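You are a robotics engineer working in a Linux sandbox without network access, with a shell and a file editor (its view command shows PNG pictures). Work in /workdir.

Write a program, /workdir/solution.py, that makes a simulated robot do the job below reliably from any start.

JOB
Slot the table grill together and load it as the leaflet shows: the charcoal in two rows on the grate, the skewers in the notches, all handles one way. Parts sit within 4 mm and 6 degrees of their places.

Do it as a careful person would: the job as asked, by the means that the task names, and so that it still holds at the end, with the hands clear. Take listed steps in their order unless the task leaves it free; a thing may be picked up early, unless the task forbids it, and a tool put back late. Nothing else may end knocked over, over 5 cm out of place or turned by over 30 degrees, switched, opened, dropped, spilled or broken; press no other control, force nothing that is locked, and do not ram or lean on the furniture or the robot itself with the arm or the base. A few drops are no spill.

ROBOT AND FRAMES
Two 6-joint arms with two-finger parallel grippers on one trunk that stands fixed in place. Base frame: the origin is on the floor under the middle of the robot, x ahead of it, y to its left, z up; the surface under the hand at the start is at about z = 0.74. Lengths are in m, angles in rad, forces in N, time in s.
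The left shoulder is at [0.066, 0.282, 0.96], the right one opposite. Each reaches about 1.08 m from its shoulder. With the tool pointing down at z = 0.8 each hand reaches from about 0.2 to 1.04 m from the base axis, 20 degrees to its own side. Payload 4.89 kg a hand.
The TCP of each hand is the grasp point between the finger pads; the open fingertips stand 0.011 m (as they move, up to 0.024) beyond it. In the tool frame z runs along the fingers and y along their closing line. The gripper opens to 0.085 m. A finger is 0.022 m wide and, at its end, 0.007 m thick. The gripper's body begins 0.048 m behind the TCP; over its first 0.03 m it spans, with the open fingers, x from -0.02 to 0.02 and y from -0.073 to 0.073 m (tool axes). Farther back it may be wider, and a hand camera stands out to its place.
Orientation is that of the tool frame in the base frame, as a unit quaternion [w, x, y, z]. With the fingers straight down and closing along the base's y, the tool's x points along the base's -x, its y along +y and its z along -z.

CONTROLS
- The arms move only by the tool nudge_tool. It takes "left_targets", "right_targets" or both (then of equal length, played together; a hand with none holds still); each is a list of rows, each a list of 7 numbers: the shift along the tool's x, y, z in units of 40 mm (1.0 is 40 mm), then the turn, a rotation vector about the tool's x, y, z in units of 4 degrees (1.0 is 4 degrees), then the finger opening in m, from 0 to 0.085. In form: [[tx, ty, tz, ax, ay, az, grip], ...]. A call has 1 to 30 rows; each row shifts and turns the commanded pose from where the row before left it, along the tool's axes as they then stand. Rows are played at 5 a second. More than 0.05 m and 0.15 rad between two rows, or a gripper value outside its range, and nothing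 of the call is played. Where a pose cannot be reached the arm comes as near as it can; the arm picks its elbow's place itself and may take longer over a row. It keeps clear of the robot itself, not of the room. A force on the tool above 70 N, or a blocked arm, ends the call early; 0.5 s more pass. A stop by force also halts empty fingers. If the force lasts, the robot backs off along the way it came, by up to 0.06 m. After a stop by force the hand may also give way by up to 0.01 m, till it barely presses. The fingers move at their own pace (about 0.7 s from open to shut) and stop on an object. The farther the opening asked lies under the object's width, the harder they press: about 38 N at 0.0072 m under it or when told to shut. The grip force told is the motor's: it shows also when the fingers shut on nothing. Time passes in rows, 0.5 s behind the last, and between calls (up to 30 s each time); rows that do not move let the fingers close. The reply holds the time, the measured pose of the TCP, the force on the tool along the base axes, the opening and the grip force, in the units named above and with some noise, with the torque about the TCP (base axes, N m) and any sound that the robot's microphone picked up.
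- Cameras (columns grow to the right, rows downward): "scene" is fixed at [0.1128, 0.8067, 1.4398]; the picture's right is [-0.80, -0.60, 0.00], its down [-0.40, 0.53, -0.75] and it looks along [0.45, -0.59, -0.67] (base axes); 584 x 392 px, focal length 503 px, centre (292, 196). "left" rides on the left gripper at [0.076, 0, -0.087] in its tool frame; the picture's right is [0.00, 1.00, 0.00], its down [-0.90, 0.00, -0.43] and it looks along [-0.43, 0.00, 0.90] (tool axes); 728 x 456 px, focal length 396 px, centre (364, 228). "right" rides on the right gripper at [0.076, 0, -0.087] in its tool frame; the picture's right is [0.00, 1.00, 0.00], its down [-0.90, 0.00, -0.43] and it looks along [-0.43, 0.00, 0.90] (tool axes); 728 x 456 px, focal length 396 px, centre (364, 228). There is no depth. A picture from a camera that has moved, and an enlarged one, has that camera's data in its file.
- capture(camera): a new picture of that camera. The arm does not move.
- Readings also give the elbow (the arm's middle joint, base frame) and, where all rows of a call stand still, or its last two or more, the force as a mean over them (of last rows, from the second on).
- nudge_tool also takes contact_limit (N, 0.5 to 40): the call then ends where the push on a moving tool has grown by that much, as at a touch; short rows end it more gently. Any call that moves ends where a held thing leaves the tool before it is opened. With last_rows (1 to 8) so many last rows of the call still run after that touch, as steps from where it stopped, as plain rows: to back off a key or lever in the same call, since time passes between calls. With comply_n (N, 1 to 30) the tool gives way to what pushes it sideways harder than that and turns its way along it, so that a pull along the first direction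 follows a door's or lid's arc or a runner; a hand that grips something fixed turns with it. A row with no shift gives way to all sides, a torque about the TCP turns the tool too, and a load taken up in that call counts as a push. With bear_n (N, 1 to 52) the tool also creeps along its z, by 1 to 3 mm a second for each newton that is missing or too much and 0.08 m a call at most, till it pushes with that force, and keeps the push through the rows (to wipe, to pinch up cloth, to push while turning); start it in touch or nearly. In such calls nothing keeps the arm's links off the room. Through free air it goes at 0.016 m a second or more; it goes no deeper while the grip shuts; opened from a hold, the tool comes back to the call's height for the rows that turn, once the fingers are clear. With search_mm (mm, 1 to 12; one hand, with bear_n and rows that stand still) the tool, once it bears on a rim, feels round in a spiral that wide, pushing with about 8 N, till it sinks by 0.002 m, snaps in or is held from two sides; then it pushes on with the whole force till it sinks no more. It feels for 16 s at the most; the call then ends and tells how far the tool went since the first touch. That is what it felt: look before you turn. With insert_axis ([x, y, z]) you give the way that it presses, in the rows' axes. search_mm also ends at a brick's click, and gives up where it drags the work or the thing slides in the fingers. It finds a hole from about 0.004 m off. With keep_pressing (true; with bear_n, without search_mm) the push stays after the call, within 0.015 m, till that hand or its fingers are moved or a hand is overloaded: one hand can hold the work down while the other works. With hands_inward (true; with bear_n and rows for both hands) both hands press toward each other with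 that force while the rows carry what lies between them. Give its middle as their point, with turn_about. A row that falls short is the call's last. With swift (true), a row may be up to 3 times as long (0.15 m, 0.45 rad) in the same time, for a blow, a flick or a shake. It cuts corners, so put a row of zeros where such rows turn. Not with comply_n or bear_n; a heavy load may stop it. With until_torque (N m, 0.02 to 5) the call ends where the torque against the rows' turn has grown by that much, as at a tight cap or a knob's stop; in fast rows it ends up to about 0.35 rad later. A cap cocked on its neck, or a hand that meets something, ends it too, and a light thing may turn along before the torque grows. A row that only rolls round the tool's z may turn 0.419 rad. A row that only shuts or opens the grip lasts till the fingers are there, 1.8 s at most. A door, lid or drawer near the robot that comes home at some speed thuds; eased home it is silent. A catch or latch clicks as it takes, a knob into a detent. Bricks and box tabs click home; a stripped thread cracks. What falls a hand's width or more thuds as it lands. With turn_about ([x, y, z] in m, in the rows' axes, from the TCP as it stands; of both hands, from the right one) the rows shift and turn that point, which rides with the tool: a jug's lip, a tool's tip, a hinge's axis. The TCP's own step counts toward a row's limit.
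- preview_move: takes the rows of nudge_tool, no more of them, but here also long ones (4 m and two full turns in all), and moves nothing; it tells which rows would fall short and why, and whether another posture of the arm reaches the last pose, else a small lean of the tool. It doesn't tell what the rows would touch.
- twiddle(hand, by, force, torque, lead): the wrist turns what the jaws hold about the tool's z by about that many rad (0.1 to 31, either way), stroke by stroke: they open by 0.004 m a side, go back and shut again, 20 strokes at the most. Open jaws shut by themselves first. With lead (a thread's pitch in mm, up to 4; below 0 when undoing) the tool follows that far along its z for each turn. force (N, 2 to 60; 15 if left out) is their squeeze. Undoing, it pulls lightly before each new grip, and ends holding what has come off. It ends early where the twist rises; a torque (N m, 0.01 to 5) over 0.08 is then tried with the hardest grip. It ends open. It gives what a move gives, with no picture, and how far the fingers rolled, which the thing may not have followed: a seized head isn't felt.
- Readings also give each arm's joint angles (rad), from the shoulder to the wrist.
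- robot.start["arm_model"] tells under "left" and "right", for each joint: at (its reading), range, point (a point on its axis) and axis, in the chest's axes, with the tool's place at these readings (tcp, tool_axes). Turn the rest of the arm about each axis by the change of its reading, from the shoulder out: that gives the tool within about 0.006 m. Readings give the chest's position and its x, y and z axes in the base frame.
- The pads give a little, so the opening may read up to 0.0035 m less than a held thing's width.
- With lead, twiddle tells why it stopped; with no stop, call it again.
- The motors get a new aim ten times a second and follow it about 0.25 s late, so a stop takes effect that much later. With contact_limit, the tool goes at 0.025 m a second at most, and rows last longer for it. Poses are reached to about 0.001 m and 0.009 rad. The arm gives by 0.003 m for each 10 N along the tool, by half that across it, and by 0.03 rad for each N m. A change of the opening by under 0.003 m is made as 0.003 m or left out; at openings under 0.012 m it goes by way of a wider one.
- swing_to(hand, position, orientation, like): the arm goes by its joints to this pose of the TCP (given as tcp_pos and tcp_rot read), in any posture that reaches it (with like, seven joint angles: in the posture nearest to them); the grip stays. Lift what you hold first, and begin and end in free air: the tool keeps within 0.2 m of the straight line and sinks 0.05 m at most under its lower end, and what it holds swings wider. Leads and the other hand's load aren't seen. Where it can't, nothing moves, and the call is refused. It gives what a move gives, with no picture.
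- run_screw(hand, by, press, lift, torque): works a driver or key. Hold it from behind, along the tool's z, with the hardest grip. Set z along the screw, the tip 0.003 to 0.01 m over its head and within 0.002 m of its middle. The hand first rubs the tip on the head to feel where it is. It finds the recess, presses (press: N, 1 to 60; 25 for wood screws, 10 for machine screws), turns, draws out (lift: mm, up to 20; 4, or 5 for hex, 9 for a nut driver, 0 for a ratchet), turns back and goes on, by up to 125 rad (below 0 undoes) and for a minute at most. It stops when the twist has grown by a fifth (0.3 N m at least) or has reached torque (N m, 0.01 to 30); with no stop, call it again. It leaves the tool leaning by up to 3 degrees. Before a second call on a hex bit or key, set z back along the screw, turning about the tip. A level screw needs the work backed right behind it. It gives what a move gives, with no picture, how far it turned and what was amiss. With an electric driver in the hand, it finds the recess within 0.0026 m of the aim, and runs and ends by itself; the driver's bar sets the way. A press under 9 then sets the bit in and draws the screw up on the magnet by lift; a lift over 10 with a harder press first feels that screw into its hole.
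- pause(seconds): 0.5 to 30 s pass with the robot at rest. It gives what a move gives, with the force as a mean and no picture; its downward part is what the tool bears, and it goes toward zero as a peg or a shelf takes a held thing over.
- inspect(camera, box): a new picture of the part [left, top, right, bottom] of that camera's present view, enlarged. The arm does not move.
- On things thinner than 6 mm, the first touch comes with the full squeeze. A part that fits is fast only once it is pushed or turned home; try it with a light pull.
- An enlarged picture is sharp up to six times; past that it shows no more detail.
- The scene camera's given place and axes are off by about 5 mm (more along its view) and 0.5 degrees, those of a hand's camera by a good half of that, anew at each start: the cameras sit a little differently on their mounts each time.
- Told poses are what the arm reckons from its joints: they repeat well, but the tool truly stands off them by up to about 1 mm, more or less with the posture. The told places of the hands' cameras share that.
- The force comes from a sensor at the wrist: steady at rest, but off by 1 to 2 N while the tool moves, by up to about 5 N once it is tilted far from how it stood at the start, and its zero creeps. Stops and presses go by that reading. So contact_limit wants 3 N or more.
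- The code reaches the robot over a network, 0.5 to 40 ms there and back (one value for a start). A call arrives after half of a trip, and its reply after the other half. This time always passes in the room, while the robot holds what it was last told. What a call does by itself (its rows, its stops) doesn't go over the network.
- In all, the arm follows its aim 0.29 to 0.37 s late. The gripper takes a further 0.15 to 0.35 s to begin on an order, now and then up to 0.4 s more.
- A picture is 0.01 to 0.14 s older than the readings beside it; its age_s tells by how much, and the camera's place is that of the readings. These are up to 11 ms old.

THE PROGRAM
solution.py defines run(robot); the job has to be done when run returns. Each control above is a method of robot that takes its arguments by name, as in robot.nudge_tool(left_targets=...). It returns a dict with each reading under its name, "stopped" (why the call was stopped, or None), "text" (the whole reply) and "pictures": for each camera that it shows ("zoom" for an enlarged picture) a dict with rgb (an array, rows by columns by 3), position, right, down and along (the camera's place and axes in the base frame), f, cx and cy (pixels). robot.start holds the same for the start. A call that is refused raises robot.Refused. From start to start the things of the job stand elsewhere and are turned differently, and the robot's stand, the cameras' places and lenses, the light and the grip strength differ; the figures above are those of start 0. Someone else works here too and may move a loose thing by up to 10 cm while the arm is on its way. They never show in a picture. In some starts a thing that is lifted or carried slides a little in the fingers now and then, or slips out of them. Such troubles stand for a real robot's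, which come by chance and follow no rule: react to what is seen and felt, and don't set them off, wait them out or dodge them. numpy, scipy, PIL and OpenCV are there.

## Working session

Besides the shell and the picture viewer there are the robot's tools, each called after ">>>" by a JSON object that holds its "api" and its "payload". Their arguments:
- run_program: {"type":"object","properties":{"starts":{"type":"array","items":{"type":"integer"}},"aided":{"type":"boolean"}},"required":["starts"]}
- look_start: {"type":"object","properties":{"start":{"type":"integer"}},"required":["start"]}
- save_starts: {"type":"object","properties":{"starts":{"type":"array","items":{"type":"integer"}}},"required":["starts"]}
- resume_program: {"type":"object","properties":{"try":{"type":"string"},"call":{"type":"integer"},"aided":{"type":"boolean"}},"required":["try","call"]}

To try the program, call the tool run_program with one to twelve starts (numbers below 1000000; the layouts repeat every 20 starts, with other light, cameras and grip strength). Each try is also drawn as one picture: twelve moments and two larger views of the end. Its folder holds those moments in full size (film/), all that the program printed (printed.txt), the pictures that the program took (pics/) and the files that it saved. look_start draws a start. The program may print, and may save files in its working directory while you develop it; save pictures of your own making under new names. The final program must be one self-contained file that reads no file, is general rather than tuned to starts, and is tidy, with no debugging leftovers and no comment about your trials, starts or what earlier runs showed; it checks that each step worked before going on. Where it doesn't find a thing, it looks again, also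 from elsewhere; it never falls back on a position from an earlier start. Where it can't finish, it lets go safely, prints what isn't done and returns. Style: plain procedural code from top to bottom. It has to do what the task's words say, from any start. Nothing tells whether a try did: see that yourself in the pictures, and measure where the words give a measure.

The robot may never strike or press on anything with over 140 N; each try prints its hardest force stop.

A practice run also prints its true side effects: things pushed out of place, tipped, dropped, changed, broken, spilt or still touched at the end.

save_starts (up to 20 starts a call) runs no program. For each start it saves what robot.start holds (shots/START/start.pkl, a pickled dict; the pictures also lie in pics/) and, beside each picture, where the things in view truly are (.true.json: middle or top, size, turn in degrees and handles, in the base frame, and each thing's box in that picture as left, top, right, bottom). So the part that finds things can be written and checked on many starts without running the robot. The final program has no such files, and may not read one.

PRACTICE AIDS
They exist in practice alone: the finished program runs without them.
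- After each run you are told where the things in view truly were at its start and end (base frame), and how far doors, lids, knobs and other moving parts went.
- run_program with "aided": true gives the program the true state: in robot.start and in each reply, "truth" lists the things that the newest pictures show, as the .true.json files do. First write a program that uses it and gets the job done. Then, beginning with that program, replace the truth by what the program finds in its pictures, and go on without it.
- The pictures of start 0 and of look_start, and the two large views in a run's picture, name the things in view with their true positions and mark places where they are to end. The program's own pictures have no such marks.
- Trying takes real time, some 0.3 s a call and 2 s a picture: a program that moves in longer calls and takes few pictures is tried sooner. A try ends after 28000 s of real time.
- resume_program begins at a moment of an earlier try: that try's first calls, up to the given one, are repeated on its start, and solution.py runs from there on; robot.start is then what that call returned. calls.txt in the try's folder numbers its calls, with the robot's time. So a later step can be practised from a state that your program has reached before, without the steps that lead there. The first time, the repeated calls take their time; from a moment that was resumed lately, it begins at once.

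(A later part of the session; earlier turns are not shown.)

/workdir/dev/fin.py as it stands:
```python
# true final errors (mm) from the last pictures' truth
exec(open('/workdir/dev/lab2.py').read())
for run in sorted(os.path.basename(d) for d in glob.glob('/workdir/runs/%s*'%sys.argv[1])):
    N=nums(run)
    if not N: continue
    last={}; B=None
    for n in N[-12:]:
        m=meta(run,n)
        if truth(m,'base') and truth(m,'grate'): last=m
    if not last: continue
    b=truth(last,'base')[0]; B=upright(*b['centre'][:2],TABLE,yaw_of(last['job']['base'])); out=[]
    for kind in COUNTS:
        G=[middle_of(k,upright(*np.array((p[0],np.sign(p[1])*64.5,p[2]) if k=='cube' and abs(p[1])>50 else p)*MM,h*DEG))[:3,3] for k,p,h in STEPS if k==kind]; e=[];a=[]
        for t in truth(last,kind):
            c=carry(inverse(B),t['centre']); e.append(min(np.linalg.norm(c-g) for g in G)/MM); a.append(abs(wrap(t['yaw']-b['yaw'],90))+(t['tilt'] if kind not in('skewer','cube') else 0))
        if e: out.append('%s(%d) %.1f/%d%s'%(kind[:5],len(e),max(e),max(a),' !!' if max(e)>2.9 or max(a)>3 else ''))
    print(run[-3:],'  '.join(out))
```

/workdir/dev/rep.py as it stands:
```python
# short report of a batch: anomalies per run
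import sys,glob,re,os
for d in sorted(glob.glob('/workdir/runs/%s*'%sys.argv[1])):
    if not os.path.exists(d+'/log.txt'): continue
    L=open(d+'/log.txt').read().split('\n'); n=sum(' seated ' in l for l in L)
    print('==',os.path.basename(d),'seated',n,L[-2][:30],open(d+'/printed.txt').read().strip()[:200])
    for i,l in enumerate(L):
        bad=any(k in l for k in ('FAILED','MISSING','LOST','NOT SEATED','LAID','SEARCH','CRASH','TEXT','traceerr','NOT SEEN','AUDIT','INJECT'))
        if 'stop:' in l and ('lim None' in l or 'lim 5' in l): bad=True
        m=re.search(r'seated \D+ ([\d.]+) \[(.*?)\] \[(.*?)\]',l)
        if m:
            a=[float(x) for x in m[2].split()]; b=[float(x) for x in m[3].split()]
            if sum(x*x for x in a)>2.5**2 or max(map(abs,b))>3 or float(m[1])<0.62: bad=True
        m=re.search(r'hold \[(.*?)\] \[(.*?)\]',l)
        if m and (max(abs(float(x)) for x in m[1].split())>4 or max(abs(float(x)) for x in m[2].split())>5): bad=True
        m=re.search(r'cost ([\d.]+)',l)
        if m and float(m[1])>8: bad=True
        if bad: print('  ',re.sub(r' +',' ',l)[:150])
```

>>> {"api": "run_program", "payload": {"starts": [160,161,163,173,174,175,177,166,169,171,178,168], "aided": true}}

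```text
start 160: the program ran to its end; ended at 902 s after 552 calls; force stops 0; side effects: none; picture: runs/017_start160/film.png
truly, at the start (base frame, m): grill base middle [0.601, 0.127, 0.753], turned -87.0 degrees; green end plate middle [0.64, 0.44, 0.794], turned -91.0 degrees; notched side plate middle [0.708, 0.439, 0.789], turned -91.0 degrees; green end plate middle [0.606, 0.441, 0.794], turned -91.0 degrees; notched side plate middle [0.674, 0.439, 0.789], turned -91.0 degrees; ash pan middle [0.539, 0.442, 0.758], turned -91.0 degrees; fire grate middle [0.436, 0.444, 0.771], turned -91.0 degrees; charcoal cube middle [0.451, 0.267, 0.752], turned -69.0 degrees; charcoal cube middle [0.424, 0.158, 0.756], turned -88.0 degrees; charcoal cube middle [0.424, 0.102, 0.756], turned -92.0 degrees; charcoal cube middle [0.382, -0.124, 0.752], turned 117.0 degrees; charcoal cube middle [0.373, 0.215, 0.752], turned -129.0 degrees; charcoal cube middle [0.474, 0.158, 0.756], turned -93.0 degrees; charcoal cube middle [0.474, 0.102, 0.756], turned -86.0 degrees; charcoal cube middle [0.371, 0.047, 0.752], turned 161.0 degrees; beef skewer middle [0.588, -0.063, 0.76], turned -93.0 degrees
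truly, at the end (base frame, m): grill base middle [0.601, 0.127, 0.753], turned -87.0 degrees; green end plate middle [0.607, 0.015, 0.792], turned -177.0 degrees; notched side plate middle [0.652, 0.13, 0.807], turned 93.0 degrees; green end plate middle [0.596, 0.239, 0.792], turned -177.0 degrees; notched side plate middle [0.551, 0.124, 0.807], turned 93.0 degrees; ash pan middle [0.601, 0.127, 0.76], turned 93.0 degrees; fire grate middle [0.601, 0.127, 0.777], turned 93.0 degrees; charcoal cube middle [0.581, 0.147, 0.788], turned -87.0 degrees; charcoal cube middle [0.614, 0.193, 0.788], turned -87.0 degrees; charcoal cube middle [0.619, 0.106, 0.788], turned -87.0 degrees; charcoal cube middle [0.578, 0.19, 0.788], turned 93.0 degrees; charcoal cube middle [0.582, 0.104, 0.788], turned -88.0 degrees; charcoal cube middle [0.621, 0.062, 0.788], turned -88.0 degrees; charcoal cube middle [0.616, 0.149, 0.788], turned -87.0 degrees; charcoal cube middle [0.587, 0.061, 0.788], turned -177.0 degrees; beef skewer middle [0.58, 0.036, 0.835], turned -87.0 degrees

start 161: the program ran to its end; ended at 789 s after 465 calls; force stops 0; side effects: none; picture: runs/017_start161/film.png
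truly, at the start (base frame, m): grill base middle [0.609, -0.013, 0.753], turned -92.0 degrees; green end plate middle [0.648, 0.285, 0.794], turned -90.0 degrees; notched side plate middle [0.716, 0.285, 0.789], turned -90.0 degrees; green end plate middle [0.614, 0.285, 0.794], turned -90.0 degrees; notched side plate middle [0.682, 0.285, 0.789], turned -90.0 degrees; ash pan middle [0.547, 0.285, 0.758], turned -90.0 degrees; fire grate middle [0.444, 0.285, 0.771], turned -90.0 degrees; charcoal cube middle [0.373, -0.024, 0.752], turned -37.0 degrees; charcoal cube middle [0.424, 0.008, 0.756], turned -88.0 degrees; charcoal cube middle [0.424, -0.048, 0.756], turned -92.0 degrees; charcoal cube middle [0.389, -0.232, 0.752], turned 149.0 degrees; charcoal cube middle [0.422, 0.08, 0.756], turned -163.0 degrees; charcoal cube middle [0.474, 0.008, 0.756], turned -93.0 degrees; charcoal cube middle [0.474, -0.048, 0.756], turned -86.0 degrees; charcoal cube middle [0.474, -0.104, 0.756], turned -90.0 degrees; beef skewer middle [0.565, -0.215, 0.76], turned -90.0 degrees
truly, at the end (base frame, m): grill base middle [0.609, -0.013, 0.753], turned -92.0 degrees; green end plate middle [0.614, 0.099, 0.792], turned -2.0 degrees; notched side plate middle [0.66, -0.014, 0.807], turned 88.0 degrees; green end plate middle [0.606, -0.125, 0.792], turned -2.0 degrees; notched side plate middle [0.56, -0.011, 0.807], turned 88.0 degrees; ash pan middle [0.61, -0.013, 0.76], turned 88.0 degrees; fire grate middle [0.61, -0.013, 0.777], turned 88.0 degrees; charcoal cube middle [0.591, -0.034, 0.788], turned -2.0 degrees; charcoal cube middle [0.627, -0.035, 0.788], turned -92.0 degrees; charcoal cube middle [0.63, 0.051, 0.788], turned -92.0 degrees; charcoal cube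 middle [0.594, 0.009, 0.788], turned 177.0 degrees; charcoal cube middle [0.593, 0.052, 0.788], turned 178.0 degrees; charcoal cube middle [0.628, 0.008, 0.788], turned -92.0 degrees; charcoal cube middle [0.59, -0.077, 0.788], turned -92.0 degrees; charcoal cube middle [0.625, -0.078, 0.788], turned -92.0 degrees; beef skewer middle [0.588, 0.078, 0.835], turned -92.0 degrees

start 163: the program ran to its end; ended at 775 s after 463 calls; force stops 0; side effects: none; picture: runs/017_start163/film.png
truly, at the start (base frame, m): grill base middle [0.611, -0.016, 0.753], turned -85.0 degrees; green end plate middle [0.645, 0.29, 0.794], turned -88.0 degrees; notched side plate middle [0.713, 0.292, 0.789], turned -88.0 degrees; green end plate middle [0.611, 0.288, 0.794], turned -88.0 degrees; notched side plate middle [0.679, 0.291, 0.789], turned -88.0 degrees; ash pan middle [0.544, 0.286, 0.758], turned -88.0 degrees; fire grate middle [0.428, 0.327, 0.771], turned 94.0 degrees; charcoal cube middle [0.438, 0.117, 0.752], turned 2.0 degrees; charcoal cube middle [0.427, 0.007, 0.756], turned -89.0 degrees; charcoal cube middle [0.426, -0.049, 0.756], turned -93.0 degrees; charcoal cube middle [0.425, -0.105, 0.756], turned -86.0 degrees; charcoal cube middle [0.478, 0.062, 0.756], turned -90.0 degrees; charcoal cube middle [0.477, 0.006, 0.756], turned -94.0 degrees; charcoal cube middle [0.476, -0.05, 0.756], turned -87.0 degrees; charcoal cube middle [0.389, -0.179, 0.752], turned 88.0 degrees; beef skewer middle [0.566, -0.215, 0.76], turned -90.0 degrees
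truly, at the end (base frame, m): grill base middle [0.611, -0.016, 0.753], turned -85.0 degrees; green end plate middle [0.601, 0.096, 0.792], turned 5.0 degrees; notched side plate middle [0.561, -0.02, 0.807], turned -85.0 degrees; green end plate middle [0.621, -0.128, 0.792], turned 5.0 degrees; notched side plate middle [0.661, -0.011, 0.807], turned -85.0 degrees; ash pan middle [0.611, -0.015, 0.76], turned -86.0 degrees; fire grate middle [0.61, -0.016, 0.777], turned 95.0 degrees; charcoal cube middle [0.589, 0.045, 0.788], turned 6.0 degrees; charcoal cube middle [0.627, 0.007, 0.788], turned -85.0 degrees; charcoal cube middle [0.622, 0.049, 0.788], turned -82.0 degrees; charcoal cube middle [0.634, -0.079, 0.788], turned -86.0 degrees; charcoal cube middle [0.598, -0.081, 0.788], turned -86.0 degrees; charcoal cube middle [0.595, -0.039, 0.788], turned -87.0 degrees; charcoal cube middle [0.63, -0.037, 0.788], turned -86.0 degrees; charcoal cube middle [0.591, 0.003, 0.788], turned 94.0 degrees; beef skewer middle [0.579, 0.072, 0.835], turned -85.0 degrees

start 173: the program ran to its end; ended at 778 s after 464 calls; force stops 0; side effects: none; picture: runs/017_start173/film.png
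truly, at the start (base frame, m): grill base middle [0.672, -0.017, 0.753], turned -96.0 degrees; green end plate middle [0.691, 0.291, 0.794], turned -95.0 degrees; notched side plate middle [0.759, 0.286, 0.789], turned -95.0 degrees; green end plate middle [0.657, 0.294, 0.794], turned -95.0 degrees; notched side plate middle [0.725, 0.289, 0.789], turned -95.0 degrees; ash pan middle [0.59, 0.299, 0.758], turned -95.0 degrees; fire grate middle [0.491, 0.381, 0.767], turned 91.0 degrees; charcoal cube middle [0.474, 0.064, 0.756], turned -95.0 degrees; charcoal cube middle [0.474, 0.008, 0.756], turned -88.0 degrees; charcoal cube middle [0.474, -0.048, 0.756], turned -92.0 degrees; charcoal cube middle [0.422, -0.08, 0.752], turned 54.0 degrees; charcoal cube middle [0.424, 0.056, 0.752], turned -128.0 degrees; charcoal cube middle [0.524, 0.008, 0.756], turned -93.0 degrees; charcoal cube middle [0.524, -0.048, 0.756], turned -86.0 degrees; charcoal cube middle [0.525, -0.088, 0.756], turned -86.0 degrees; beef skewer middle [0.636, -0.219, 0.76], turned -94.0 degrees
truly, at the end (base frame, m): grill base middle [0.672, -0.017, 0.753], turned -96.0 degrees; green end plate middle [0.659, -0.129, 0.792], turned 173.0 degrees; notched side plate middle [0.622, -0.012, 0.807], turned -97.0 degrees; green end plate middle [0.684, 0.094, 0.792], turned 173.0 degrees; notched side plate middle [0.721, -0.023, 0.807], turned -97.0 degrees; ash pan middle [0.671, -0.019, 0.76], turned 83.0 degrees; fire grate middle [0.671, -0.018, 0.777], turned -96.0 degrees; charcoal cube middle [0.693, 0.003, 0.788], turned -95.0 degrees; charcoal cube middle [0.682, -0.082, 0.788], turned -96.0 degrees; charcoal cube middle [0.688, -0.04, 0.788], turned -94.0 degrees; charcoal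 cube middle [0.652, -0.036, 0.788], turned 84.0 degrees; charcoal cube middle [0.656, 0.006, 0.788], turned -97.0 degrees; charcoal cube middle [0.697, 0.044, 0.788], turned -96.0 degrees; charcoal cube middle [0.647, -0.079, 0.788], turned -7.0 degrees; charcoal cube middle [0.662, 0.048, 0.788], turned -97.0 degrees; beef skewer middle [0.658, 0.075, 0.835], turned -97.0 degrees

start 174: the program ran to its end; ended at 771 s after 462 calls; force stops 0; side effects: none; picture: runs/017_start174/film.png
truly, at the start (base frame, m): grill base middle [0.602, -0.027, 0.753], turned -87.0 degrees; green end plate middle [0.648, 0.285, 0.794], turned -90.0 degrees; notched side plate middle [0.716, 0.285, 0.789], turned -90.0 degrees; green end plate middle [0.614, 0.285, 0.794], turned -90.0 degrees; notched side plate middle [0.682, 0.285, 0.789], turned -90.0 degrees; ash pan middle [0.547, 0.285, 0.758], turned -90.0 degrees; fire grate middle [0.444, 0.285, 0.771], turned -90.0 degrees; charcoal cube middle [0.424, 0.064, 0.756], turned -95.0 degrees; charcoal cube middle [0.424, 0.008, 0.756], turned -88.0 degrees; charcoal cube middle [0.424, -0.048, 0.756], turned -92.0 degrees; charcoal cube middle [0.447, -0.096, 0.756], turned 35.0 degrees; charcoal cube middle [0.377, 0.088, 0.752], turned -179.0 degrees; charcoal cube middle [0.474, 0.008, 0.756], turned -93.0 degrees; charcoal cube middle [0.474, -0.048, 0.756], turned -86.0 degrees; charcoal cube middle [0.421, 0.114, 0.752], turned -176.0 degrees; beef skewer middle [0.565, -0.215, 0.76], turned -90.0 degrees
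truly, at the end (base frame, m): grill base middle [0.602, -0.027, 0.753], turned -87.0 degrees; green end plate middle [0.595, 0.085, 0.792], turned 3.0 degrees; notched side plate middle [0.552, -0.03, 0.807], turned -87.0 degrees; green end plate middle [0.608, -0.139, 0.792], turned 3.0 degrees; notched side plate middle [0.652, -0.025, 0.807], turned -86.0 degrees; ash pan middle [0.602, -0.026, 0.76], turned 93.0 degrees; fire grate middle [0.602, -0.027, 0.777], turned -87.0 degrees; charcoal cube middle [0.615, 0.038, 0.788], turned -84.0 degrees; charcoal cube middle [0.622, -0.047, 0.788], turned -87.0 degrees; charcoal cube middle [0.588, -0.093, 0.788], turned -86.0 degrees; charcoal cube middle [0.583, -0.006, 0.788], turned 3.0 degrees; charcoal cube middle [0.623, -0.09, 0.788], turned -177.0 degrees; charcoal cube middle [0.619, -0.004, 0.788], turned -86.0 degrees; charcoal cube middle [0.581, 0.036, 0.788], turned -87.0 degrees; charcoal cube middle [0.585, -0.05, 0.788], turned -177.0 degrees; beef skewer middle [0.572, 0.062, 0.835], turned -87.0 degrees

start 175: the program ran to its end; ended at 782 s after 472 calls; force stops 0; side effects: none; picture: runs/017_start175/film.png
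truly, at the start (base frame, m): grill base middle [0.619, 0.022, 0.753], turned -93.0 degrees; green end plate middle [0.648, 0.335, 0.794], turned -90.0 degrees; notched side plate middle [0.716, 0.335, 0.789], turned -90.0 degrees; green end plate middle [0.614, 0.335, 0.794], turned -90.0 degrees; notched side plate middle [0.682, 0.335, 0.789], turned -90.0 degrees; ash pan middle [0.547, 0.335, 0.758], turned -90.0 degrees; fire grate middle [0.418, 0.248, 0.767], turned 81.0 degrees; charcoal cube middle [0.369, -0.064, 0.752], turned 90.0 degrees; charcoal cube middle [0.424, 0.058, 0.756], turned -88.0 degrees; charcoal cube middle [0.424, 0.002, 0.756], turned -92.0 degrees; charcoal cube middle [0.424, -0.054, 0.756], turned -85.0 degrees; charcoal cube middle [0.448, 0.111, 0.756], turned 94.0 degrees; charcoal cube middle [0.474, 0.058, 0.756], turned -93.0 degrees; charcoal cube middle [0.474, 0.002, 0.756], turned -86.0 degrees; charcoal cube middle [0.47, -0.043, 0.756], turned 83.0 degrees; beef skewer middle [0.565, -0.165, 0.76], turned -90.0 degrees
truly, at the end (base frame, m): grill base middle [0.619, 0.022, 0.753], turned -93.0 degrees; green end plate middle [0.625, 0.133, 0.792], turned -3.0 degrees; notched side plate middle [0.569, 0.024, 0.807], turned 87.0 degrees; green end plate middle [0.614, -0.09, 0.792], turned -3.0 degrees; notched side plate middle [0.67, 0.019, 0.807], turned 87.0 degrees; ash pan middle [0.619, 0.022, 0.76], turned 87.0 degrees; fire grate middle [0.619, 0.021, 0.777], turned 87.0 degrees; charcoal cube middle [0.605, 0.086, 0.788], turned 87.0 degrees; charcoal cube middle [0.64, 0.085, 0.788], turned -93.0 degrees; charcoal cube middle [0.635, -0.001, 0.788], turned -93.0 degrees; charcoal cube middle [0.597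, -0.042, 0.788], turned -93.0 degrees; charcoal cube middle [0.634, -0.044, 0.788], turned 87.0 degrees; charcoal cube middle [0.637, 0.041, 0.788], turned -93.0 degrees; charcoal cube middle [0.601, 0.045, 0.788], turned -93.0 degrees; charcoal cube middle [0.6, 0.002, 0.788], turned -3.0 degrees; beef skewer middle [0.599, 0.113, 0.835], turned -93.0 degrees

start 177: the program ran to its end; ended at 822 s after 482 calls; force stops 0; side effects: none; picture: runs/017_start177/film.png
truly, at the start (base frame, m): grill base middle [0.719, 0.039, 0.753], turned -88.0 degrees; green end plate middle [0.748, 0.335, 0.794], turned -90.0 degrees; notched side plate middle [0.816, 0.335, 0.789], turned -90.0 degrees; green end plate middle [0.714, 0.335, 0.794], turned -90.0 degrees; notched side plate middle [0.782, 0.335, 0.789], turned -90.0 degrees; ash pan middle [0.647, 0.335, 0.758], turned -90.0 degrees; fire grate middle [0.544, 0.335, 0.771], turned -90.0 degrees; charcoal cube middle [0.47, 0.03, 0.752], turned -176.0 degrees; charcoal cube middle [0.524, 0.058, 0.756], turned -88.0 degrees; charcoal cube middle [0.524, 0.002, 0.756], turned -92.0 degrees; charcoal cube middle [0.524, -0.054, 0.756], turned -85.0 degrees; charcoal cube middle [0.475, -0.024, 0.752], turned 30.0 degrees; charcoal cube middle [0.574, 0.058, 0.756], turned -93.0 degrees; charcoal cube middle [0.574, 0.002, 0.756], turned -86.0 degrees; charcoal cube middle [0.479, -0.231, 0.752], turned -15.0 degrees; beef skewer middle [0.683, -0.153, 0.76], turned -91.0 degrees
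truly, at the end (base frame, m): grill base middle [0.719, 0.039, 0.753], turned -88.0 degrees; green end plate middle [0.724, -0.073, 0.792], turned -177.0 degrees; notched side plate middle [0.67, 0.037, 0.807], turned 92.0 degrees; green end plate middle [0.715, 0.151, 0.792], turned -177.0 degrees; notched side plate middle [0.77, 0.041, 0.807], turned 92.0 degrees; ash pan middle [0.719, 0.038, 0.76], turned 92.0 degrees; fire grate middle [0.72, 0.039, 0.777], turned 93.0 degrees; charcoal cube middle [0.738, 0.018, 0.788], turned -178.0 degrees; charcoal cube middle [0.736, 0.061, 0.788], turned -87.0 degrees; charcoal cube middle [0.734, 0.104, 0.788], turned -88.0 degrees; charcoal cube middle [0.698, 0.102, 0.788], turned -88.0 degrees; charcoal cube middle [0.702, 0.017, 0.788], turned 3.0 degrees; charcoal cube middle [0.705, -0.027, 0.788], turned -88.0 degrees; charcoal cube middle [0.74, -0.024, 0.788], turned -88.0 degrees; charcoal cube middle [0.701, 0.06, 0.788], turned 2.0 degrees; beef skewer middle [0.696, -0.016, 0.835], turned -87.0 degrees

start 166: the program ran to its end; ended at 810 s after 465 calls; force stops 0; side effects: none; picture: runs/017_start166/film.png
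truly, at the start (base frame, m): grill base middle [0.609, -0.02, 0.753], turned -90.0 degrees; green end plate middle [0.648, 0.285, 0.794], turned -90.0 degrees; notched side plate middle [0.716, 0.285, 0.789], turned -90.0 degrees; green end plate middle [0.614, 0.285, 0.794], turned -90.0 degrees; notched side plate middle [0.682, 0.285, 0.789], turned -90.0 degrees; ash pan middle [0.547, 0.285, 0.758], turned -90.0 degrees; fire grate middle [0.444, 0.285, 0.771], turned -90.0 degrees; charcoal cube middle [0.453, 0.089, 0.756], turned -79.0 degrees; charcoal cube middle [0.424, 0.02, 0.756], turned -92.0 degrees; charcoal cube middle [0.42, -0.036, 0.756], turned -96.0 degrees; charcoal cube middle [0.368, -0.225, 0.752], turned -111.0 degrees; charcoal cube middle [0.746, 0.028, 0.752], turned -2.0 degrees; charcoal cube middle [0.474, 0.016, 0.756], turned -97.0 degrees; charcoal cube middle [0.47, -0.04, 0.756], turned -90.0 degrees; charcoal cube middle [0.384, -0.153, 0.752], turned -84.0 degrees; beef skewer middle [0.565, -0.215, 0.76], turned -90.0 degrees
truly, at the end (base frame, m): grill base middle [0.609, -0.02, 0.753], turned -90.0 degrees; green end plate middle [0.609, 0.092, 0.792], turned 0.0 degrees; notched side plate middle [0.559, -0.02, 0.807], turned -90.0 degrees; green end plate middle [0.609, -0.132, 0.792], turned 0.0 degrees; notched side plate middle [0.659, -0.02, 0.807], turned -90.0 degrees; ash pan middle [0.609, -0.02, 0.76], turned 90.0 degrees; fire grate middle [0.609, -0.02, 0.777], turned 90.0 degrees; charcoal cube middle [0.591, -0.04, 0.788], turned -91.0 degrees; charcoal cube middle [0.626, 0.044, 0.788], turned -90.0 degrees; charcoal cube middle [0.625, -0.04, 0.788], turned -89.0 degrees; charcoal cube middle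 [0.591, 0.002, 0.788], turned -91.0 degrees; charcoal cube middle [0.591, 0.044, 0.788], turned -1.0 degrees; charcoal cube middle [0.627, -0.084, 0.788], turned -90.0 degrees; charcoal cube middle [0.626, 0.002, 0.788], turned -90.0 degrees; charcoal cube middle [0.591, -0.083, 0.788], turned -90.0 degrees; beef skewer middle [0.584, 0.07, 0.835], turned -90.0 degrees

start 169: the program ran to its end; ended at 763 s after 465 calls; force stops 0; side effects: none; picture: runs/017_start169/film.png
truly, at the start (base frame, m): grill base middle [0.61, -0.017, 0.753], turned -92.0 degrees; green end plate middle [0.648, 0.285, 0.794], turned -90.0 degrees; notched side plate middle [0.716, 0.285, 0.789], turned -90.0 degrees; green end plate middle [0.614, 0.285, 0.794], turned -90.0 degrees; notched side plate middle [0.682, 0.285, 0.789], turned -90.0 degrees; ash pan middle [0.547, 0.285, 0.758], turned -90.0 degrees; fire grate middle [0.444, 0.285, 0.771], turned -90.0 degrees; charcoal cube middle [0.376, -0.129, 0.752], turned -161.0 degrees; charcoal cube middle [0.424, 0.008, 0.756], turned -88.0 degrees; charcoal cube middle [0.424, -0.048, 0.756], turned -92.0 degrees; charcoal cube middle [0.373, -0.035, 0.752], turned -70.0 degrees; charcoal cube middle [0.736, 0.001, 0.752], turned 38.0 degrees; charcoal cube middle [0.474, 0.008, 0.756], turned -93.0 degrees; charcoal cube middle [0.474, -0.048, 0.756], turned -86.0 degrees; charcoal cube middle [0.388, -0.182, 0.752], turned 180.0 degrees; beef skewer middle [0.562, -0.219, 0.76], turned -89.0 degrees
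truly, at the end (base frame, m): grill base middle [0.61, -0.017, 0.753], turned -92.0 degrees; green end plate middle [0.613, 0.094, 0.792], turned -2.0 degrees; notched side plate middle [0.56, -0.016, 0.807], turned 88.0 degrees; green end plate middle [0.607, -0.129, 0.792], turned -2.0 degrees; notched side plate middle [0.66, -0.019, 0.807], turned 89.0 degrees; ash pan middle [0.61, -0.017, 0.76], turned 88.0 degrees; fire grate middle [0.611, -0.017, 0.777], turned 89.0 degrees; charcoal cube middle [0.591, -0.038, 0.788], turned 178.0 degrees; charcoal cube middle [0.628, 0.004, 0.788], turned -92.0 degrees; charcoal cube middle [0.63, 0.047, 0.788], turned -91.0 degrees; charcoal cube middle [0.627, -0.04, 0.788], turned -92.0 degrees; charcoal cube middle [0.594, 0.005, 0.788], turned -3.0 degrees; charcoal cube middle [0.589, -0.081, 0.788], turned -94.0 degrees; charcoal cube middle [0.625, -0.082, 0.788], turned -93.0 degrees; charcoal cube middle [0.595, 0.047, 0.788], turned 178.0 degrees; beef skewer middle [0.589, 0.073, 0.835], turned -92.0 degrees

start 171: the program ran to its end; ended at 784 s after 475 calls; force stops 0; side effects: none; picture: runs/017_start171/film.png
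truly, at the start (base frame, m): grill base middle [0.762, -0.033, 0.753], turned -89.0 degrees; green end plate middle [0.798, 0.285, 0.794], turned -90.0 degrees; notched side plate middle [0.866, 0.285, 0.789], turned -90.0 degrees; green end plate middle [0.764, 0.285, 0.794], turned -90.0 degrees; notched side plate middle [0.832, 0.285, 0.789], turned -90.0 degrees; ash pan middle [0.697, 0.285, 0.758], turned -90.0 degrees; fire grate middle [0.594, 0.285, 0.771], turned -90.0 degrees; charcoal cube middle [0.573, 0.118, 0.752], turned -177.0 degrees; charcoal cube middle [0.576, -0.001, 0.756], turned -85.0 degrees; charcoal cube middle [0.58, -0.057, 0.756], turned -89.0 degrees; charcoal cube middle [0.54, -0.187, 0.752], turned 140.0 degrees; charcoal cube middle [0.526, 0.129, 0.752], turned 177.0 degrees; charcoal cube middle [0.626, 0.002, 0.756], turned -90.0 degrees; charcoal cube middle [0.63, -0.054, 0.756], turned -83.0 degrees; charcoal cube middle [0.605, -0.099, 0.756], turned -15.0 degrees; beef skewer middle [0.716, -0.215, 0.76], turned -90.0 degrees
truly, at the end (base frame, m): grill base middle [0.762, -0.033, 0.753], turned -89.0 degrees; green end plate middle [0.761, 0.079, 0.792], turned -179.0 degrees; notched side plate middle [0.712, -0.034, 0.807], turned 90.0 degrees; green end plate middle [0.763, -0.145, 0.792], turned 1.0 degrees; notched side plate middle [0.812, -0.032, 0.807], turned 91.0 degrees; ash pan middle [0.762, -0.032, 0.76], turned 91.0 degrees; fire grate middle [0.762, -0.033, 0.777], turned 91.0 degrees; charcoal cube middle [0.78, -0.097, 0.788], turned -180.0 degrees; charcoal cube middle [0.778, -0.011, 0.788], turned -89.0 degrees; charcoal cube middle [0.744, -0.097, 0.788], turned -88.0 degrees; charcoal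 cube middle [0.744, -0.013, 0.788], turned -180.0 degrees; charcoal cube middle [0.779, 0.031, 0.788], turned -180.0 degrees; charcoal cube middle [0.779, -0.053, 0.788], turned -90.0 degrees; charcoal cube middle [0.742, 0.031, 0.788], turned -91.0 degrees; charcoal cube middle [0.743, -0.055, 0.788], turned 0.0 degrees; beef skewer middle [0.737, 0.057, 0.835], turned -89.0 degrees

start 178: the program ran to its end; ended at 788 s after 469 calls; force stops 0; side effects: none; picture: runs/017_start178/film.png
truly, at the start (base frame, m): grill base middle [0.649, 0.038, 0.753], turned -91.0 degrees; green end plate middle [0.698, 0.335, 0.794], turned -90.0 degrees; notched side plate middle [0.766, 0.335, 0.789], turned -90.0 degrees; green end plate middle [0.664, 0.335, 0.794], turned -90.0 degrees; notched side plate middle [0.732, 0.335, 0.789], turned -90.0 degrees; ash pan middle [0.597, 0.335, 0.758], turned -90.0 degrees; fire grate middle [0.458, 0.398, 0.767], turned 81.0 degrees; charcoal cube middle [0.482, -0.05, 0.756], turned -149.0 degrees; charcoal cube middle [0.474, 0.058, 0.756], turned -88.0 degrees; charcoal cube middle [0.474, 0.002, 0.756], turned -92.0 degrees; charcoal cube middle [0.431, -0.162, 0.752], turned 54.0 degrees; charcoal cube middle [0.524, 0.114, 0.756], turned -89.0 degrees; charcoal cube middle [0.524, 0.058, 0.756], turned -93.0 degrees; charcoal cube middle [0.524, 0.002, 0.756], turned -86.0 degrees; charcoal cube middle [0.442, -0.223, 0.752], turned -14.0 degrees; beef skewer middle [0.638, -0.165, 0.76], turned -93.0 degrees
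truly, at the end (base frame, m): grill base middle [0.649, 0.038, 0.753], turned -91.0 degrees; green end plate middle [0.648, -0.074, 0.792], turned 180.0 degrees; notched side plate middle [0.7, 0.038, 0.807], turned -91.0 degrees; green end plate middle [0.65, 0.15, 0.792], turned 179.0 degrees; notched side plate middle [0.599, 0.039, 0.807], turned -91.0 degrees; ash pan middle [0.649, 0.038, 0.76], turned -91.0 degrees; fire grate middle [0.649, 0.038, 0.777], turned 90.0 degrees; charcoal cube middle [0.631, 0.103, 0.788], turned 179.0 degrees; charcoal cube middle [0.668, 0.102, 0.788], turned -90.0 degrees; charcoal cube middle [0.667, 0.059, 0.788], turned -90.0 degrees; charcoal cube middle [0.632, 0.06, 0.788], turned 89.0 degrees; charcoal cube middle [0.666, -0.026, 0.788], turned -91.0 degrees; charcoal cube middle [0.666, 0.017, 0.788], turned -90.0 degrees; charcoal cube middle [0.631, -0.026, 0.788], turned -91.0 degrees; charcoal cube middle [0.631, 0.016, 0.788], turned 0.0 degrees; beef skewer middle [0.625, 0.093, 0.835], turned -90.0 degrees

start 168: the program ran to its end; ended at 774 s after 461 calls; force stops 0; side effects: none; picture: runs/017_start168/film.png
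truly, at the start (base frame, m): grill base middle [0.661, 0.025, 0.753], turned -91.0 degrees; green end plate middle [0.698, 0.335, 0.794], turned -90.0 degrees; notched side plate middle [0.766, 0.335, 0.789], turned -90.0 degrees; green end plate middle [0.664, 0.335, 0.794], turned -90.0 degrees; notched side plate middle [0.732, 0.335, 0.789], turned -90.0 degrees; ash pan middle [0.597, 0.335, 0.758], turned -90.0 degrees; fire grate middle [0.494, 0.335, 0.771], turned -90.0 degrees; charcoal cube middle [0.518, 0.108, 0.756], turned 23.0 degrees; charcoal cube middle [0.474, 0.058, 0.756], turned -88.0 degrees; charcoal cube middle [0.474, 0.002, 0.756], turned -92.0 degrees; charcoal cube middle [0.474, -0.054, 0.756], turned -85.0 degrees; charcoal cube middle [0.425, 0.144, 0.752], turned 8.0 degrees; charcoal cube middle [0.524, 0.058, 0.756], turned -93.0 degrees; charcoal cube middle [0.524, 0.002, 0.756], turned -86.0 degrees; charcoal cube middle [0.443, -0.121, 0.752], turned 111.0 degrees; beef skewer middle [0.421, -0.296, 0.752], turned -179.0 degrees
truly, at the end (base frame, m): grill base middle [0.661, 0.025, 0.753], turned -91.0 degrees; green end plate middle [0.662, 0.137, 0.792], turned 180.0 degrees; notched side plate middle [0.711, 0.025, 0.807], turned -91.0 degrees; green end plate middle [0.659, -0.087, 0.792], turned 179.0 degrees; notched side plate middle [0.611, 0.026, 0.807], turned -91.0 degrees; ash pan middle [0.66, 0.026, 0.76], turned -91.0 degrees; fire grate middle [0.661, 0.025, 0.777], turned -91.0 degrees; charcoal cube middle [0.645, 0.004, 0.788], turned 4.0 degrees; charcoal cube middle [0.642, -0.039, 0.788], turned -91.0 degrees; charcoal cube middle [0.677, 0.089, 0.788], turned -87.0 degrees; charcoal cube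 middle [0.677, -0.039, 0.788], turned -92.0 degrees; charcoal cube middle [0.679, 0.047, 0.788], turned 0.0 degrees; charcoal cube middle [0.643, 0.089, 0.788], turned -91.0 degrees; charcoal cube middle [0.677, 0.003, 0.788], turned -92.0 degrees; charcoal cube middle [0.643, 0.047, 0.788], turned 89.0 degrees; beef skewer middle [0.635, -0.028, 0.835], turned 90.0 degrees
```

```bash
cd /workdir && python dev/rep.py 017 && python dev/fin.py 017
```

```text
== 017_start160 seated 20  902 p160 END cpu 48 mem 220 
    132 p031 NOT SEATED end plate 0.60 [-2.5 -0.1 3.1] [0.2 2.2 0. ] err [ 2.2 -0.4 -3.4] ty-0.1 tt6
    161 p036 NOT SEATED end plate 0.76 [-8.3 0.1 5.9] [ 0. 5.7 -0.2] err [ 0.2 -0.5 -0.6] ty-0.5 tt6
    250 p049 stop: row 2 (left hand): the force on the tool changed [559.2 125.6 809.3] [1.1 1.1 1.5] lim 5
    253 p050 stop: row 2 (left hand): the force on the tool changed [559.1 125.5 809.3] [0.1 1.4 1.7] lim 5
    257 p051 stop: row 2 (left hand): the force on the tool changed [559.1 125.5 809.3] [-0.2 1.5 1. ] lim 5
    275 p051 LAID BACK
    281 p053 NOT SEATED ash pan 0.40 [17.2 1.5 9.9] [-0.3 2.9 0.9] err ?
    284 p054 look left ash pan MISSING [530 441 749.0 y178.9 t0.7]
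    292 p056 stop: row 10 (left hand): the force on the tool changed [574.1 480.2 786.8] [-0.2 0.3 1. ] lim 5
    296 p056 pick FAILED left cost 3.1 [574 480 777.5 y88.7 t0.4] open 20 w 20.5 
    307 p058 stop: row 9 (left hand): the force on the tool changed [574.3 479.7 786.7] [0.1 0.8 1.8] lim 5
    311 p058 pick FAILED left cost 3.2 [574 480 777.7 y-91.3 t0.5] open 14 w 14.1 
== 017_start161 seated 20  789 p138 END cpu 44 mem 218 
== 017_start163 seated 20  775 p138 END cpu 44 mem 224 
    137 p031 seated end plate 0.80 [-0.8 2.5 -1.1] [-1.3 -0.1 -0. ] err [ 0.5 0.6 -1.6] ty-0.2 tt3
    231 p044 hold [0. 0. 6.1] [-0. 0.3 -0. ] err [ 0.7 -0.5 -0.1] ty0.5 tt0
== 017_start166 seated 20  810 p138 END cpu 42 mem 221 
    522 p089 hold [-0.1 0. 6.3] [ 0. 0.1 -0. ] err [ 0.6 0.5 -0.6] ty0.2 tt0
== 017_start168 seated 20  774 p138 END cpu 43 mem 219 
== 017_start169 seated 20  763 p138 END cpu 43 mem 219 
    192 p039 stop: row 6 (left hand): the force on the tool changed [568.9 -15.8 781.8] [ 0.1 -0.1 -1. ] lim 5
== 017_start171 seated 20  784 p142 END cpu 40 mem 222 
    195 p039 stop: row 5 (left hand): the force on the tool changed [721.5 -32.5 781.3] [ 0.4 -0.8 1. ] lim 5
    224 p043 pick ok left cost 19.8 [595 285 776.9 y89.9 t0.5] open 85 w 72.0 err [ 0.5 0.3 -0. ] ty-0.1 tt0
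    246 p046 seated grate 0.58 [ 1. 0. -0.8] [ 0.2 -0.5 0.1] err [ 1.3 -0.1 -0.8] ty-0.5 tt0
    517 p092 look left side plate MISSING [660 300 751.5 y0.1 t3.4]
    523 p095 SEARCH side plate 0 [('[867 285 751.5 y-0.1 t0.4]', 0.76)]
== 017_start173 seated 20  778 p138 END cpu 43 mem 222 
    686 p121 hold [-0.2 0. 8.8] [ 0. 21.6 0. ] err ?
    690 p122 hold [-0.2 0. 8.8] [ 0. 21.6 0. ] err ?
    749 p134 stop: row 10 (right hand): the force on the tool change [ 473.5 -142.4 773.6] [-0.1 0.8 0.5] lim 5
== 017_start174 seated 20  771 p138 END cpu 44 mem 220 
    249 p046 seated grate 0.61 [ 0.3 -0.5 -0.4] [ 0.3 -0.1 -0.1] err [ 0. 0. -0.4] ty0.5 tt0
== 017_start175 seated 20  782 p141 END cpu 43 mem 221 
    170 p036 seated end plate 0.83 [-1. -2.3 -1. ] [ 1. -0.3 0.1] err [ 0.1 -0.3 -1.5] ty0.3 tt2
    736 p134 stop: row 9 (right hand): the force on the tool changed [ 406.4 -304.3 775.8] [-0.3 0.4 0.8] lim 5
    740 p134 pick FAILED right cost 1.6 [407 -306 766.9 y88.7 t0.5] open 24 w 23.9 
    753 p137 stop: row 10 (right hand): the force on the tool change [ 406.4 -305. 770.1] [0.1 0.7 0.8] lim 5
== 017_start177 seated 20  822 p143 END cpu 44 mem 223 
    250 p046 seated grate 0.58 [ 0.4 0.5 -0.5] [-0.2 -0.1 0.1] err [ 0.3 0.3 -0.5] ty-0.5 tt0
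    452 p084 SEARCH cube 0 [('[479 -231 741.2 y-12.9 t0.0]', 0.91)]
    505 p091 stop: row 3 (left hand): the held thing left the tool; [780.9 336. 867.1] [-0.9 0.5 -0.6] lim None
    506 p091 LOST side plate [782 336 792.9 y180.0 t0.6] from [782 335 753.1 y180.0 t0.6] w 0.0
    510 p091 pick FAILED left cost 3.1 [782 335 825.5 y89.9 t0.3] open 22 w 21.9 
    536 p094 hold [-0.6 0. 8.6] [-0. -0.2 0. ] err [ 0.1 -0.3 -0.1] ty0.3 tt0
== 017_start178 seated 20  788 p141 END cpu 44 mem 219 
    362 p068 pick FAILED left cost 1.4 [524 2 784.1 y4.0 t0.0] open 40 w 40.3 
    364 p069 look left cube MISSING [524 2 743.1 y-86.0 t0.0]
160 end p(2) 0.8/0  ash p(1) 0.0/0  grate(1) 0.0/0  cube(8) 2.2/1  side (2) 1.3/0  skewe(1) 1.4/0
161 end p(2) 1.5/0  ash p(1) 1.0/0  grate(1) 1.0/0  cube(8) 2.4/1  side (2) 1.3/0  skewe(1) 0.3/0
163 end p(2) 1.0/0  ash p(1) 1.0/1  grate(1) 1.0/0  cube(8) 2.2/3  side (2) 1.0/0  skewe(1) 0.7/0
166 end p(2) 0.6/0  ash p(1) 0.0/0  grate(1) 0.0/0  cube(8) 2.6/1  side (2) 0.5/0  skewe(1) 0.8/0
168 end p(2) 1.2/1  ash p(1) 1.4/0  grate(1) 0.0/0  cube(8) 2.6/5 !!  side (2) 0.8/0  skewe(1) 1.8/1
169 end p(2) 1.1/0  ash p(1) 0.0/0  grate(1) 1.0/1  cube(8) 1.7/2  side (2) 0.9/1  skewe(1) 0.9/0
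171 end p(2) 0.7/0  ash p(1) 1.0/0  grate(1) 0.0/0  cube(8) 1.9/2  side (2) 0.6/1  skewe(1) 0.4/0
173 end p(2) 1.4/1  ash p(1) 2.2/1  grate(1) 1.4/0  cube(8) 1.6/2  side (2) 1.1/1  skewe(1) 0.4/1
174 end p(2) 0.9/0  ash p(1) 1.0/0  grate(1) 0.0/0  cube(8) 1.3/3  side (2) 1.1/1  skewe(1) 0.9/0
175 end p(2) 1.2/0  ash p(1) 0.0/0  grate(1) 1.0/0  cube(8) 2.0/0  side (2) 1.3/0  skewe(1) 0.3/0
177 end p(2) 0.8/1  ash p(1) 1.0/0  grate(1) 1.0/1  cube(8) 1.6/1  side (2) 1.2/0  skewe(1) 1.3/1
178 end p(2) 0.9/1  ash p(1) 0.0/0  grate(1) 0.0/1  cube(8) 1.2/1  side (2) 1.1/0  skewe(1) 0.9/1
```

```bash
cd /workdir && mkdir -p snap && cp -r src snap/017 && sed -n '/p027/,/p064/p' runs/017_start160/log.txt | sed 's/  */ /g' | cut -c1-125; grep "seated cube" runs/017_start168/log.txt | cut -c1-110
```

```text
 101 p027 look left end plate 0.83 [642 440 750.8 y-0.9 t0.4] err [ 1.4 -0.2 -0.7] ty0.1 tt0
 114 p028 pick ok left cost 1.6 [641 440 834.8 y89.1 t0.4] open 22 w 2.7 err [ 1.3 -0.1 0.2] ty0.1 tt0
 118 p029 hold [-1.5 0. 3.8] [-0. -1. 0.] err [ 2. -0.4 -4. ] ty-0.1 tt0
 126 p029 release at [-1 -112 11.9 y-90.1 t0.2] [-0.3 0.9 5.7]
 132 p031 NOT SEATED end plate 0.60 [-2.5 -0.1 3.1] [0.2 2.2 0. ] err [ 2.2 -0.4 -3.4] ty-0.1 tt6
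 134 p032 look left end plate 0.67 [603 14 753.0 y-88.7 t2.7] err [ 2.9 0.3 -3.6] ty-1.7 tt6
 145 p033 pick ok left cost 0.1 [607 16 836.9 y1.3 t2.7] open 22 w 2.7 err [ 5.6 0.5 -6.4] ty-1.4 tt6
 147 p034 hold [-0.5 0. -0.2] [-0. 0.2 -0. ] err [ 5.5 -0.2 -5. ] ty0.2 tt1
 154 p034 release at [-2 -111 10.5 y-90.1 t0.5] [0.7 0.8 2.8]
 161 p036 NOT SEATED end plate 0.76 [-8.3 0.1 5.9] [ 0. 5.7 -0.2] err [ 0.2 -0.5 -0.6] ty-0.5 tt6
 163 p037 look left end plate 0.85 [594 14 755.7 y-87.6 t5.6] err [ 0.5 -0.6 -1. ] ty-0.6 tt6
 174 p038 pick ok left cost 0.1 [603 15 839.3 y2.4 t5.6] open 22 w 2.7 err [ 0.1 -0.4 -0.4] ty-0.5 tt6
 176 p039 hold [-0.1 -0. 0. ] [0. 0. 0.] err [ 0.8 0. -0.7] ty-0.0 tt0
 184 p039 release at [-1 -112 9.8 y-90.1 t0.2] [-1.4 0.5 2.3]
 190 p041 seated end plate 0.75 [-0.8 -0.1 -0.6] [-0. 0. -0.1] err [ 1. -0.2 -1.1] ty-0.3 tt0
 193 p042 look left end plate 0.81 [607 441 750.7 y-1.0 t0.4] err [ 1. -0.5 -0.8] ty0.0 tt0
 207 p043 pick ok left cost 1.6 [607 440 834.7 y89.0 t0.4] open 22 w 2.7 err [ 1.2 -0.4 -0.7] ty-0.2 tt0
 211 p044 hold [-0.4 0. 0. ] [ 0. -0.1 0. ] err [ 0.3 -0.6 -1.5] ty-0.2 tt0
 219 p044 release at [-1 112 9.6 y-90.0 t0.1] [ 1.2 0.4 -1.2]
 226 p046 seated end plate 0.80 [-0.7 0.3 -0.4] [ 0.6 -0.2 0.1] err [ 1.2 -0. -0.9] ty-0.2 tt0
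 228 p047 look left ash pan 0.86 [540 441 746.7 y-1.0 t0.2] err [ 0.9 -0.7 -1.3] ty0.0 tt0
 242 p048 pick ok left cost 3.1 [582 441 777.5 y89.0 t0.2] open 20 w 3.0 err ?
 250 p049 hold [-0. -0. 0.] [-0. 0. -0.] err ?
 250 p049 stop: row 2 (left hand): the force on the tool changed [559.2 125.6 809.3] [1.1 1.1 1.5] lim 5
 253 p050 hold [-0. -0. 3.3] [-0. -0.4 -0. ] err ?
 253 p050 stop: row 2 (left hand): the force on the tool changed [559.1 125.5 809.3] [0.1 1.4 1.7] lim 5
 257 p051 hold [-0. -0. 3.3] [-0. -0.4 -0. ] err ?
 257 p051 stop: row 2 (left hand): the force on the tool changed [559.1 125.5 809.3] [-0.2 1.5 1. ] lim 5
 272 p051 release at [-56 317 7.0 y175.8 t0.9] [-0.2 1.3 0.6]
 275 p051 LAID BACK
 281 p053 NOT SEATED ash pan 0.40 [17.2 1.5 9.9] [-0.3 2.9 0.9] err ?
 284 p054 look left ash pan MISSING [530 441 749.0 y178.9 t0.7]
 286 p055 look left ash pan 0.89 [533 481 746.8 y178.7 t0.4] err [ 0.7 -0.1 -1.2] ty-0.3 tt0
 292 p056 stop: row 10 (left hand): the force on the tool changed [574.1 480.2 786.8] [-0.2 0.3 1. ] lim 5
 296 p056 pick FAILED left cost 3.1 [574 480 777.5 y88.7 t0.4] open 20 w 20.5 
 300 p057 look left ash pan 0.88 [532 481 747.0 y178.7 t0.5] err [ 0.6 -0.4 -1. ] ty-0.3 tt0
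 307 p058 stop: row 9 (left hand): the force on the tool changed [574.3 479.7 786.7] [0.1 0.8 1.8] lim 5
 311 p058 pick FAILED left cost 3.2 [574 480 777.7 y-91.3 t0.5] open 14 w 14.1 
 315 p059 look left ash pan 0.88 [533 481 746.8 y178.7 t0.5] err [ 0.6 -0.4 -1.2] ty-0.3 tt0
 329 p060 pick ok left cost 4.6 [575 505 777.4 y88.7 t0.5] open 14 w 2.7 err [ 0.7 -0.6 -1. ] ty0.0 tt0
 337 p061 hold [ 0. -0. -0.] [0. 0. 0.] err [ 0.4 -0.3 -0.4] ty-0.2 tt1
 341 p061 release at [-0 -0 9.2 y-0.0 t0.1] [-0.1 0.9 -0.8]
 350 p063 seated ash pan 0.86 [-0.3 -0.7 -0.7] [0.1 0.2 0.1] err [ 0.7 -0.8 -0.7] ty-0.1 tt0
 353 p064 look left grate 0.77 [437 443 747.0 y-1.1 t0.5] err [ 0.9 -0.5 -1. ] ty-0.1 tt0
 272 p051 seated cube 0.89 [-1.6  0.2 -0. ] [ 0.   0.  -1.6] err [-0.8 -0.4  0.5] ty-0.3 tt0
 300 p056 seated cube 0.87 [-2.4 -0.7 -0. ] [0.  0.  2.2] err [-0.4 -0.5  0.5] ty-1.6 tt0
 328 p061 seated cube 0.92 [-1.4 -0.2 -0. ] [ 0.   0.  -1.1] err [-0.1 -0.1  0.5] ty0.2 tt0
 357 p066 seated cube 0.91 [ 0.4  0.6 -0. ] [ 0.   0.  -0.2] err [0.3 0.2 0.5] ty-0.9 tt0
 385 p071 seated cube 0.81 [-0.5 -0.1 -0. ] [0.  0.  0.8] err [-0.4 -0.4  0.5] ty1.2 tt0
 412 p076 seated cube 0.84 [-0.7 -0.7 -0. ] [ 0.   0.  -0.3] err [-0.1 -0.2  0.5] ty0.0 tt0
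 440 p081 seated cube 0.81 [ 1.8  0.1 -0. ] [0.  0.  2.9] err [-1.  -0.6  0.5] ty-1.7 tt0
 470 p086 seated cube 0.81 [ 0.   0.1 -0. ] [ 0.   0.  -0.8] err [-0.3 -0.2  0.5] ty-0.5 tt0
```

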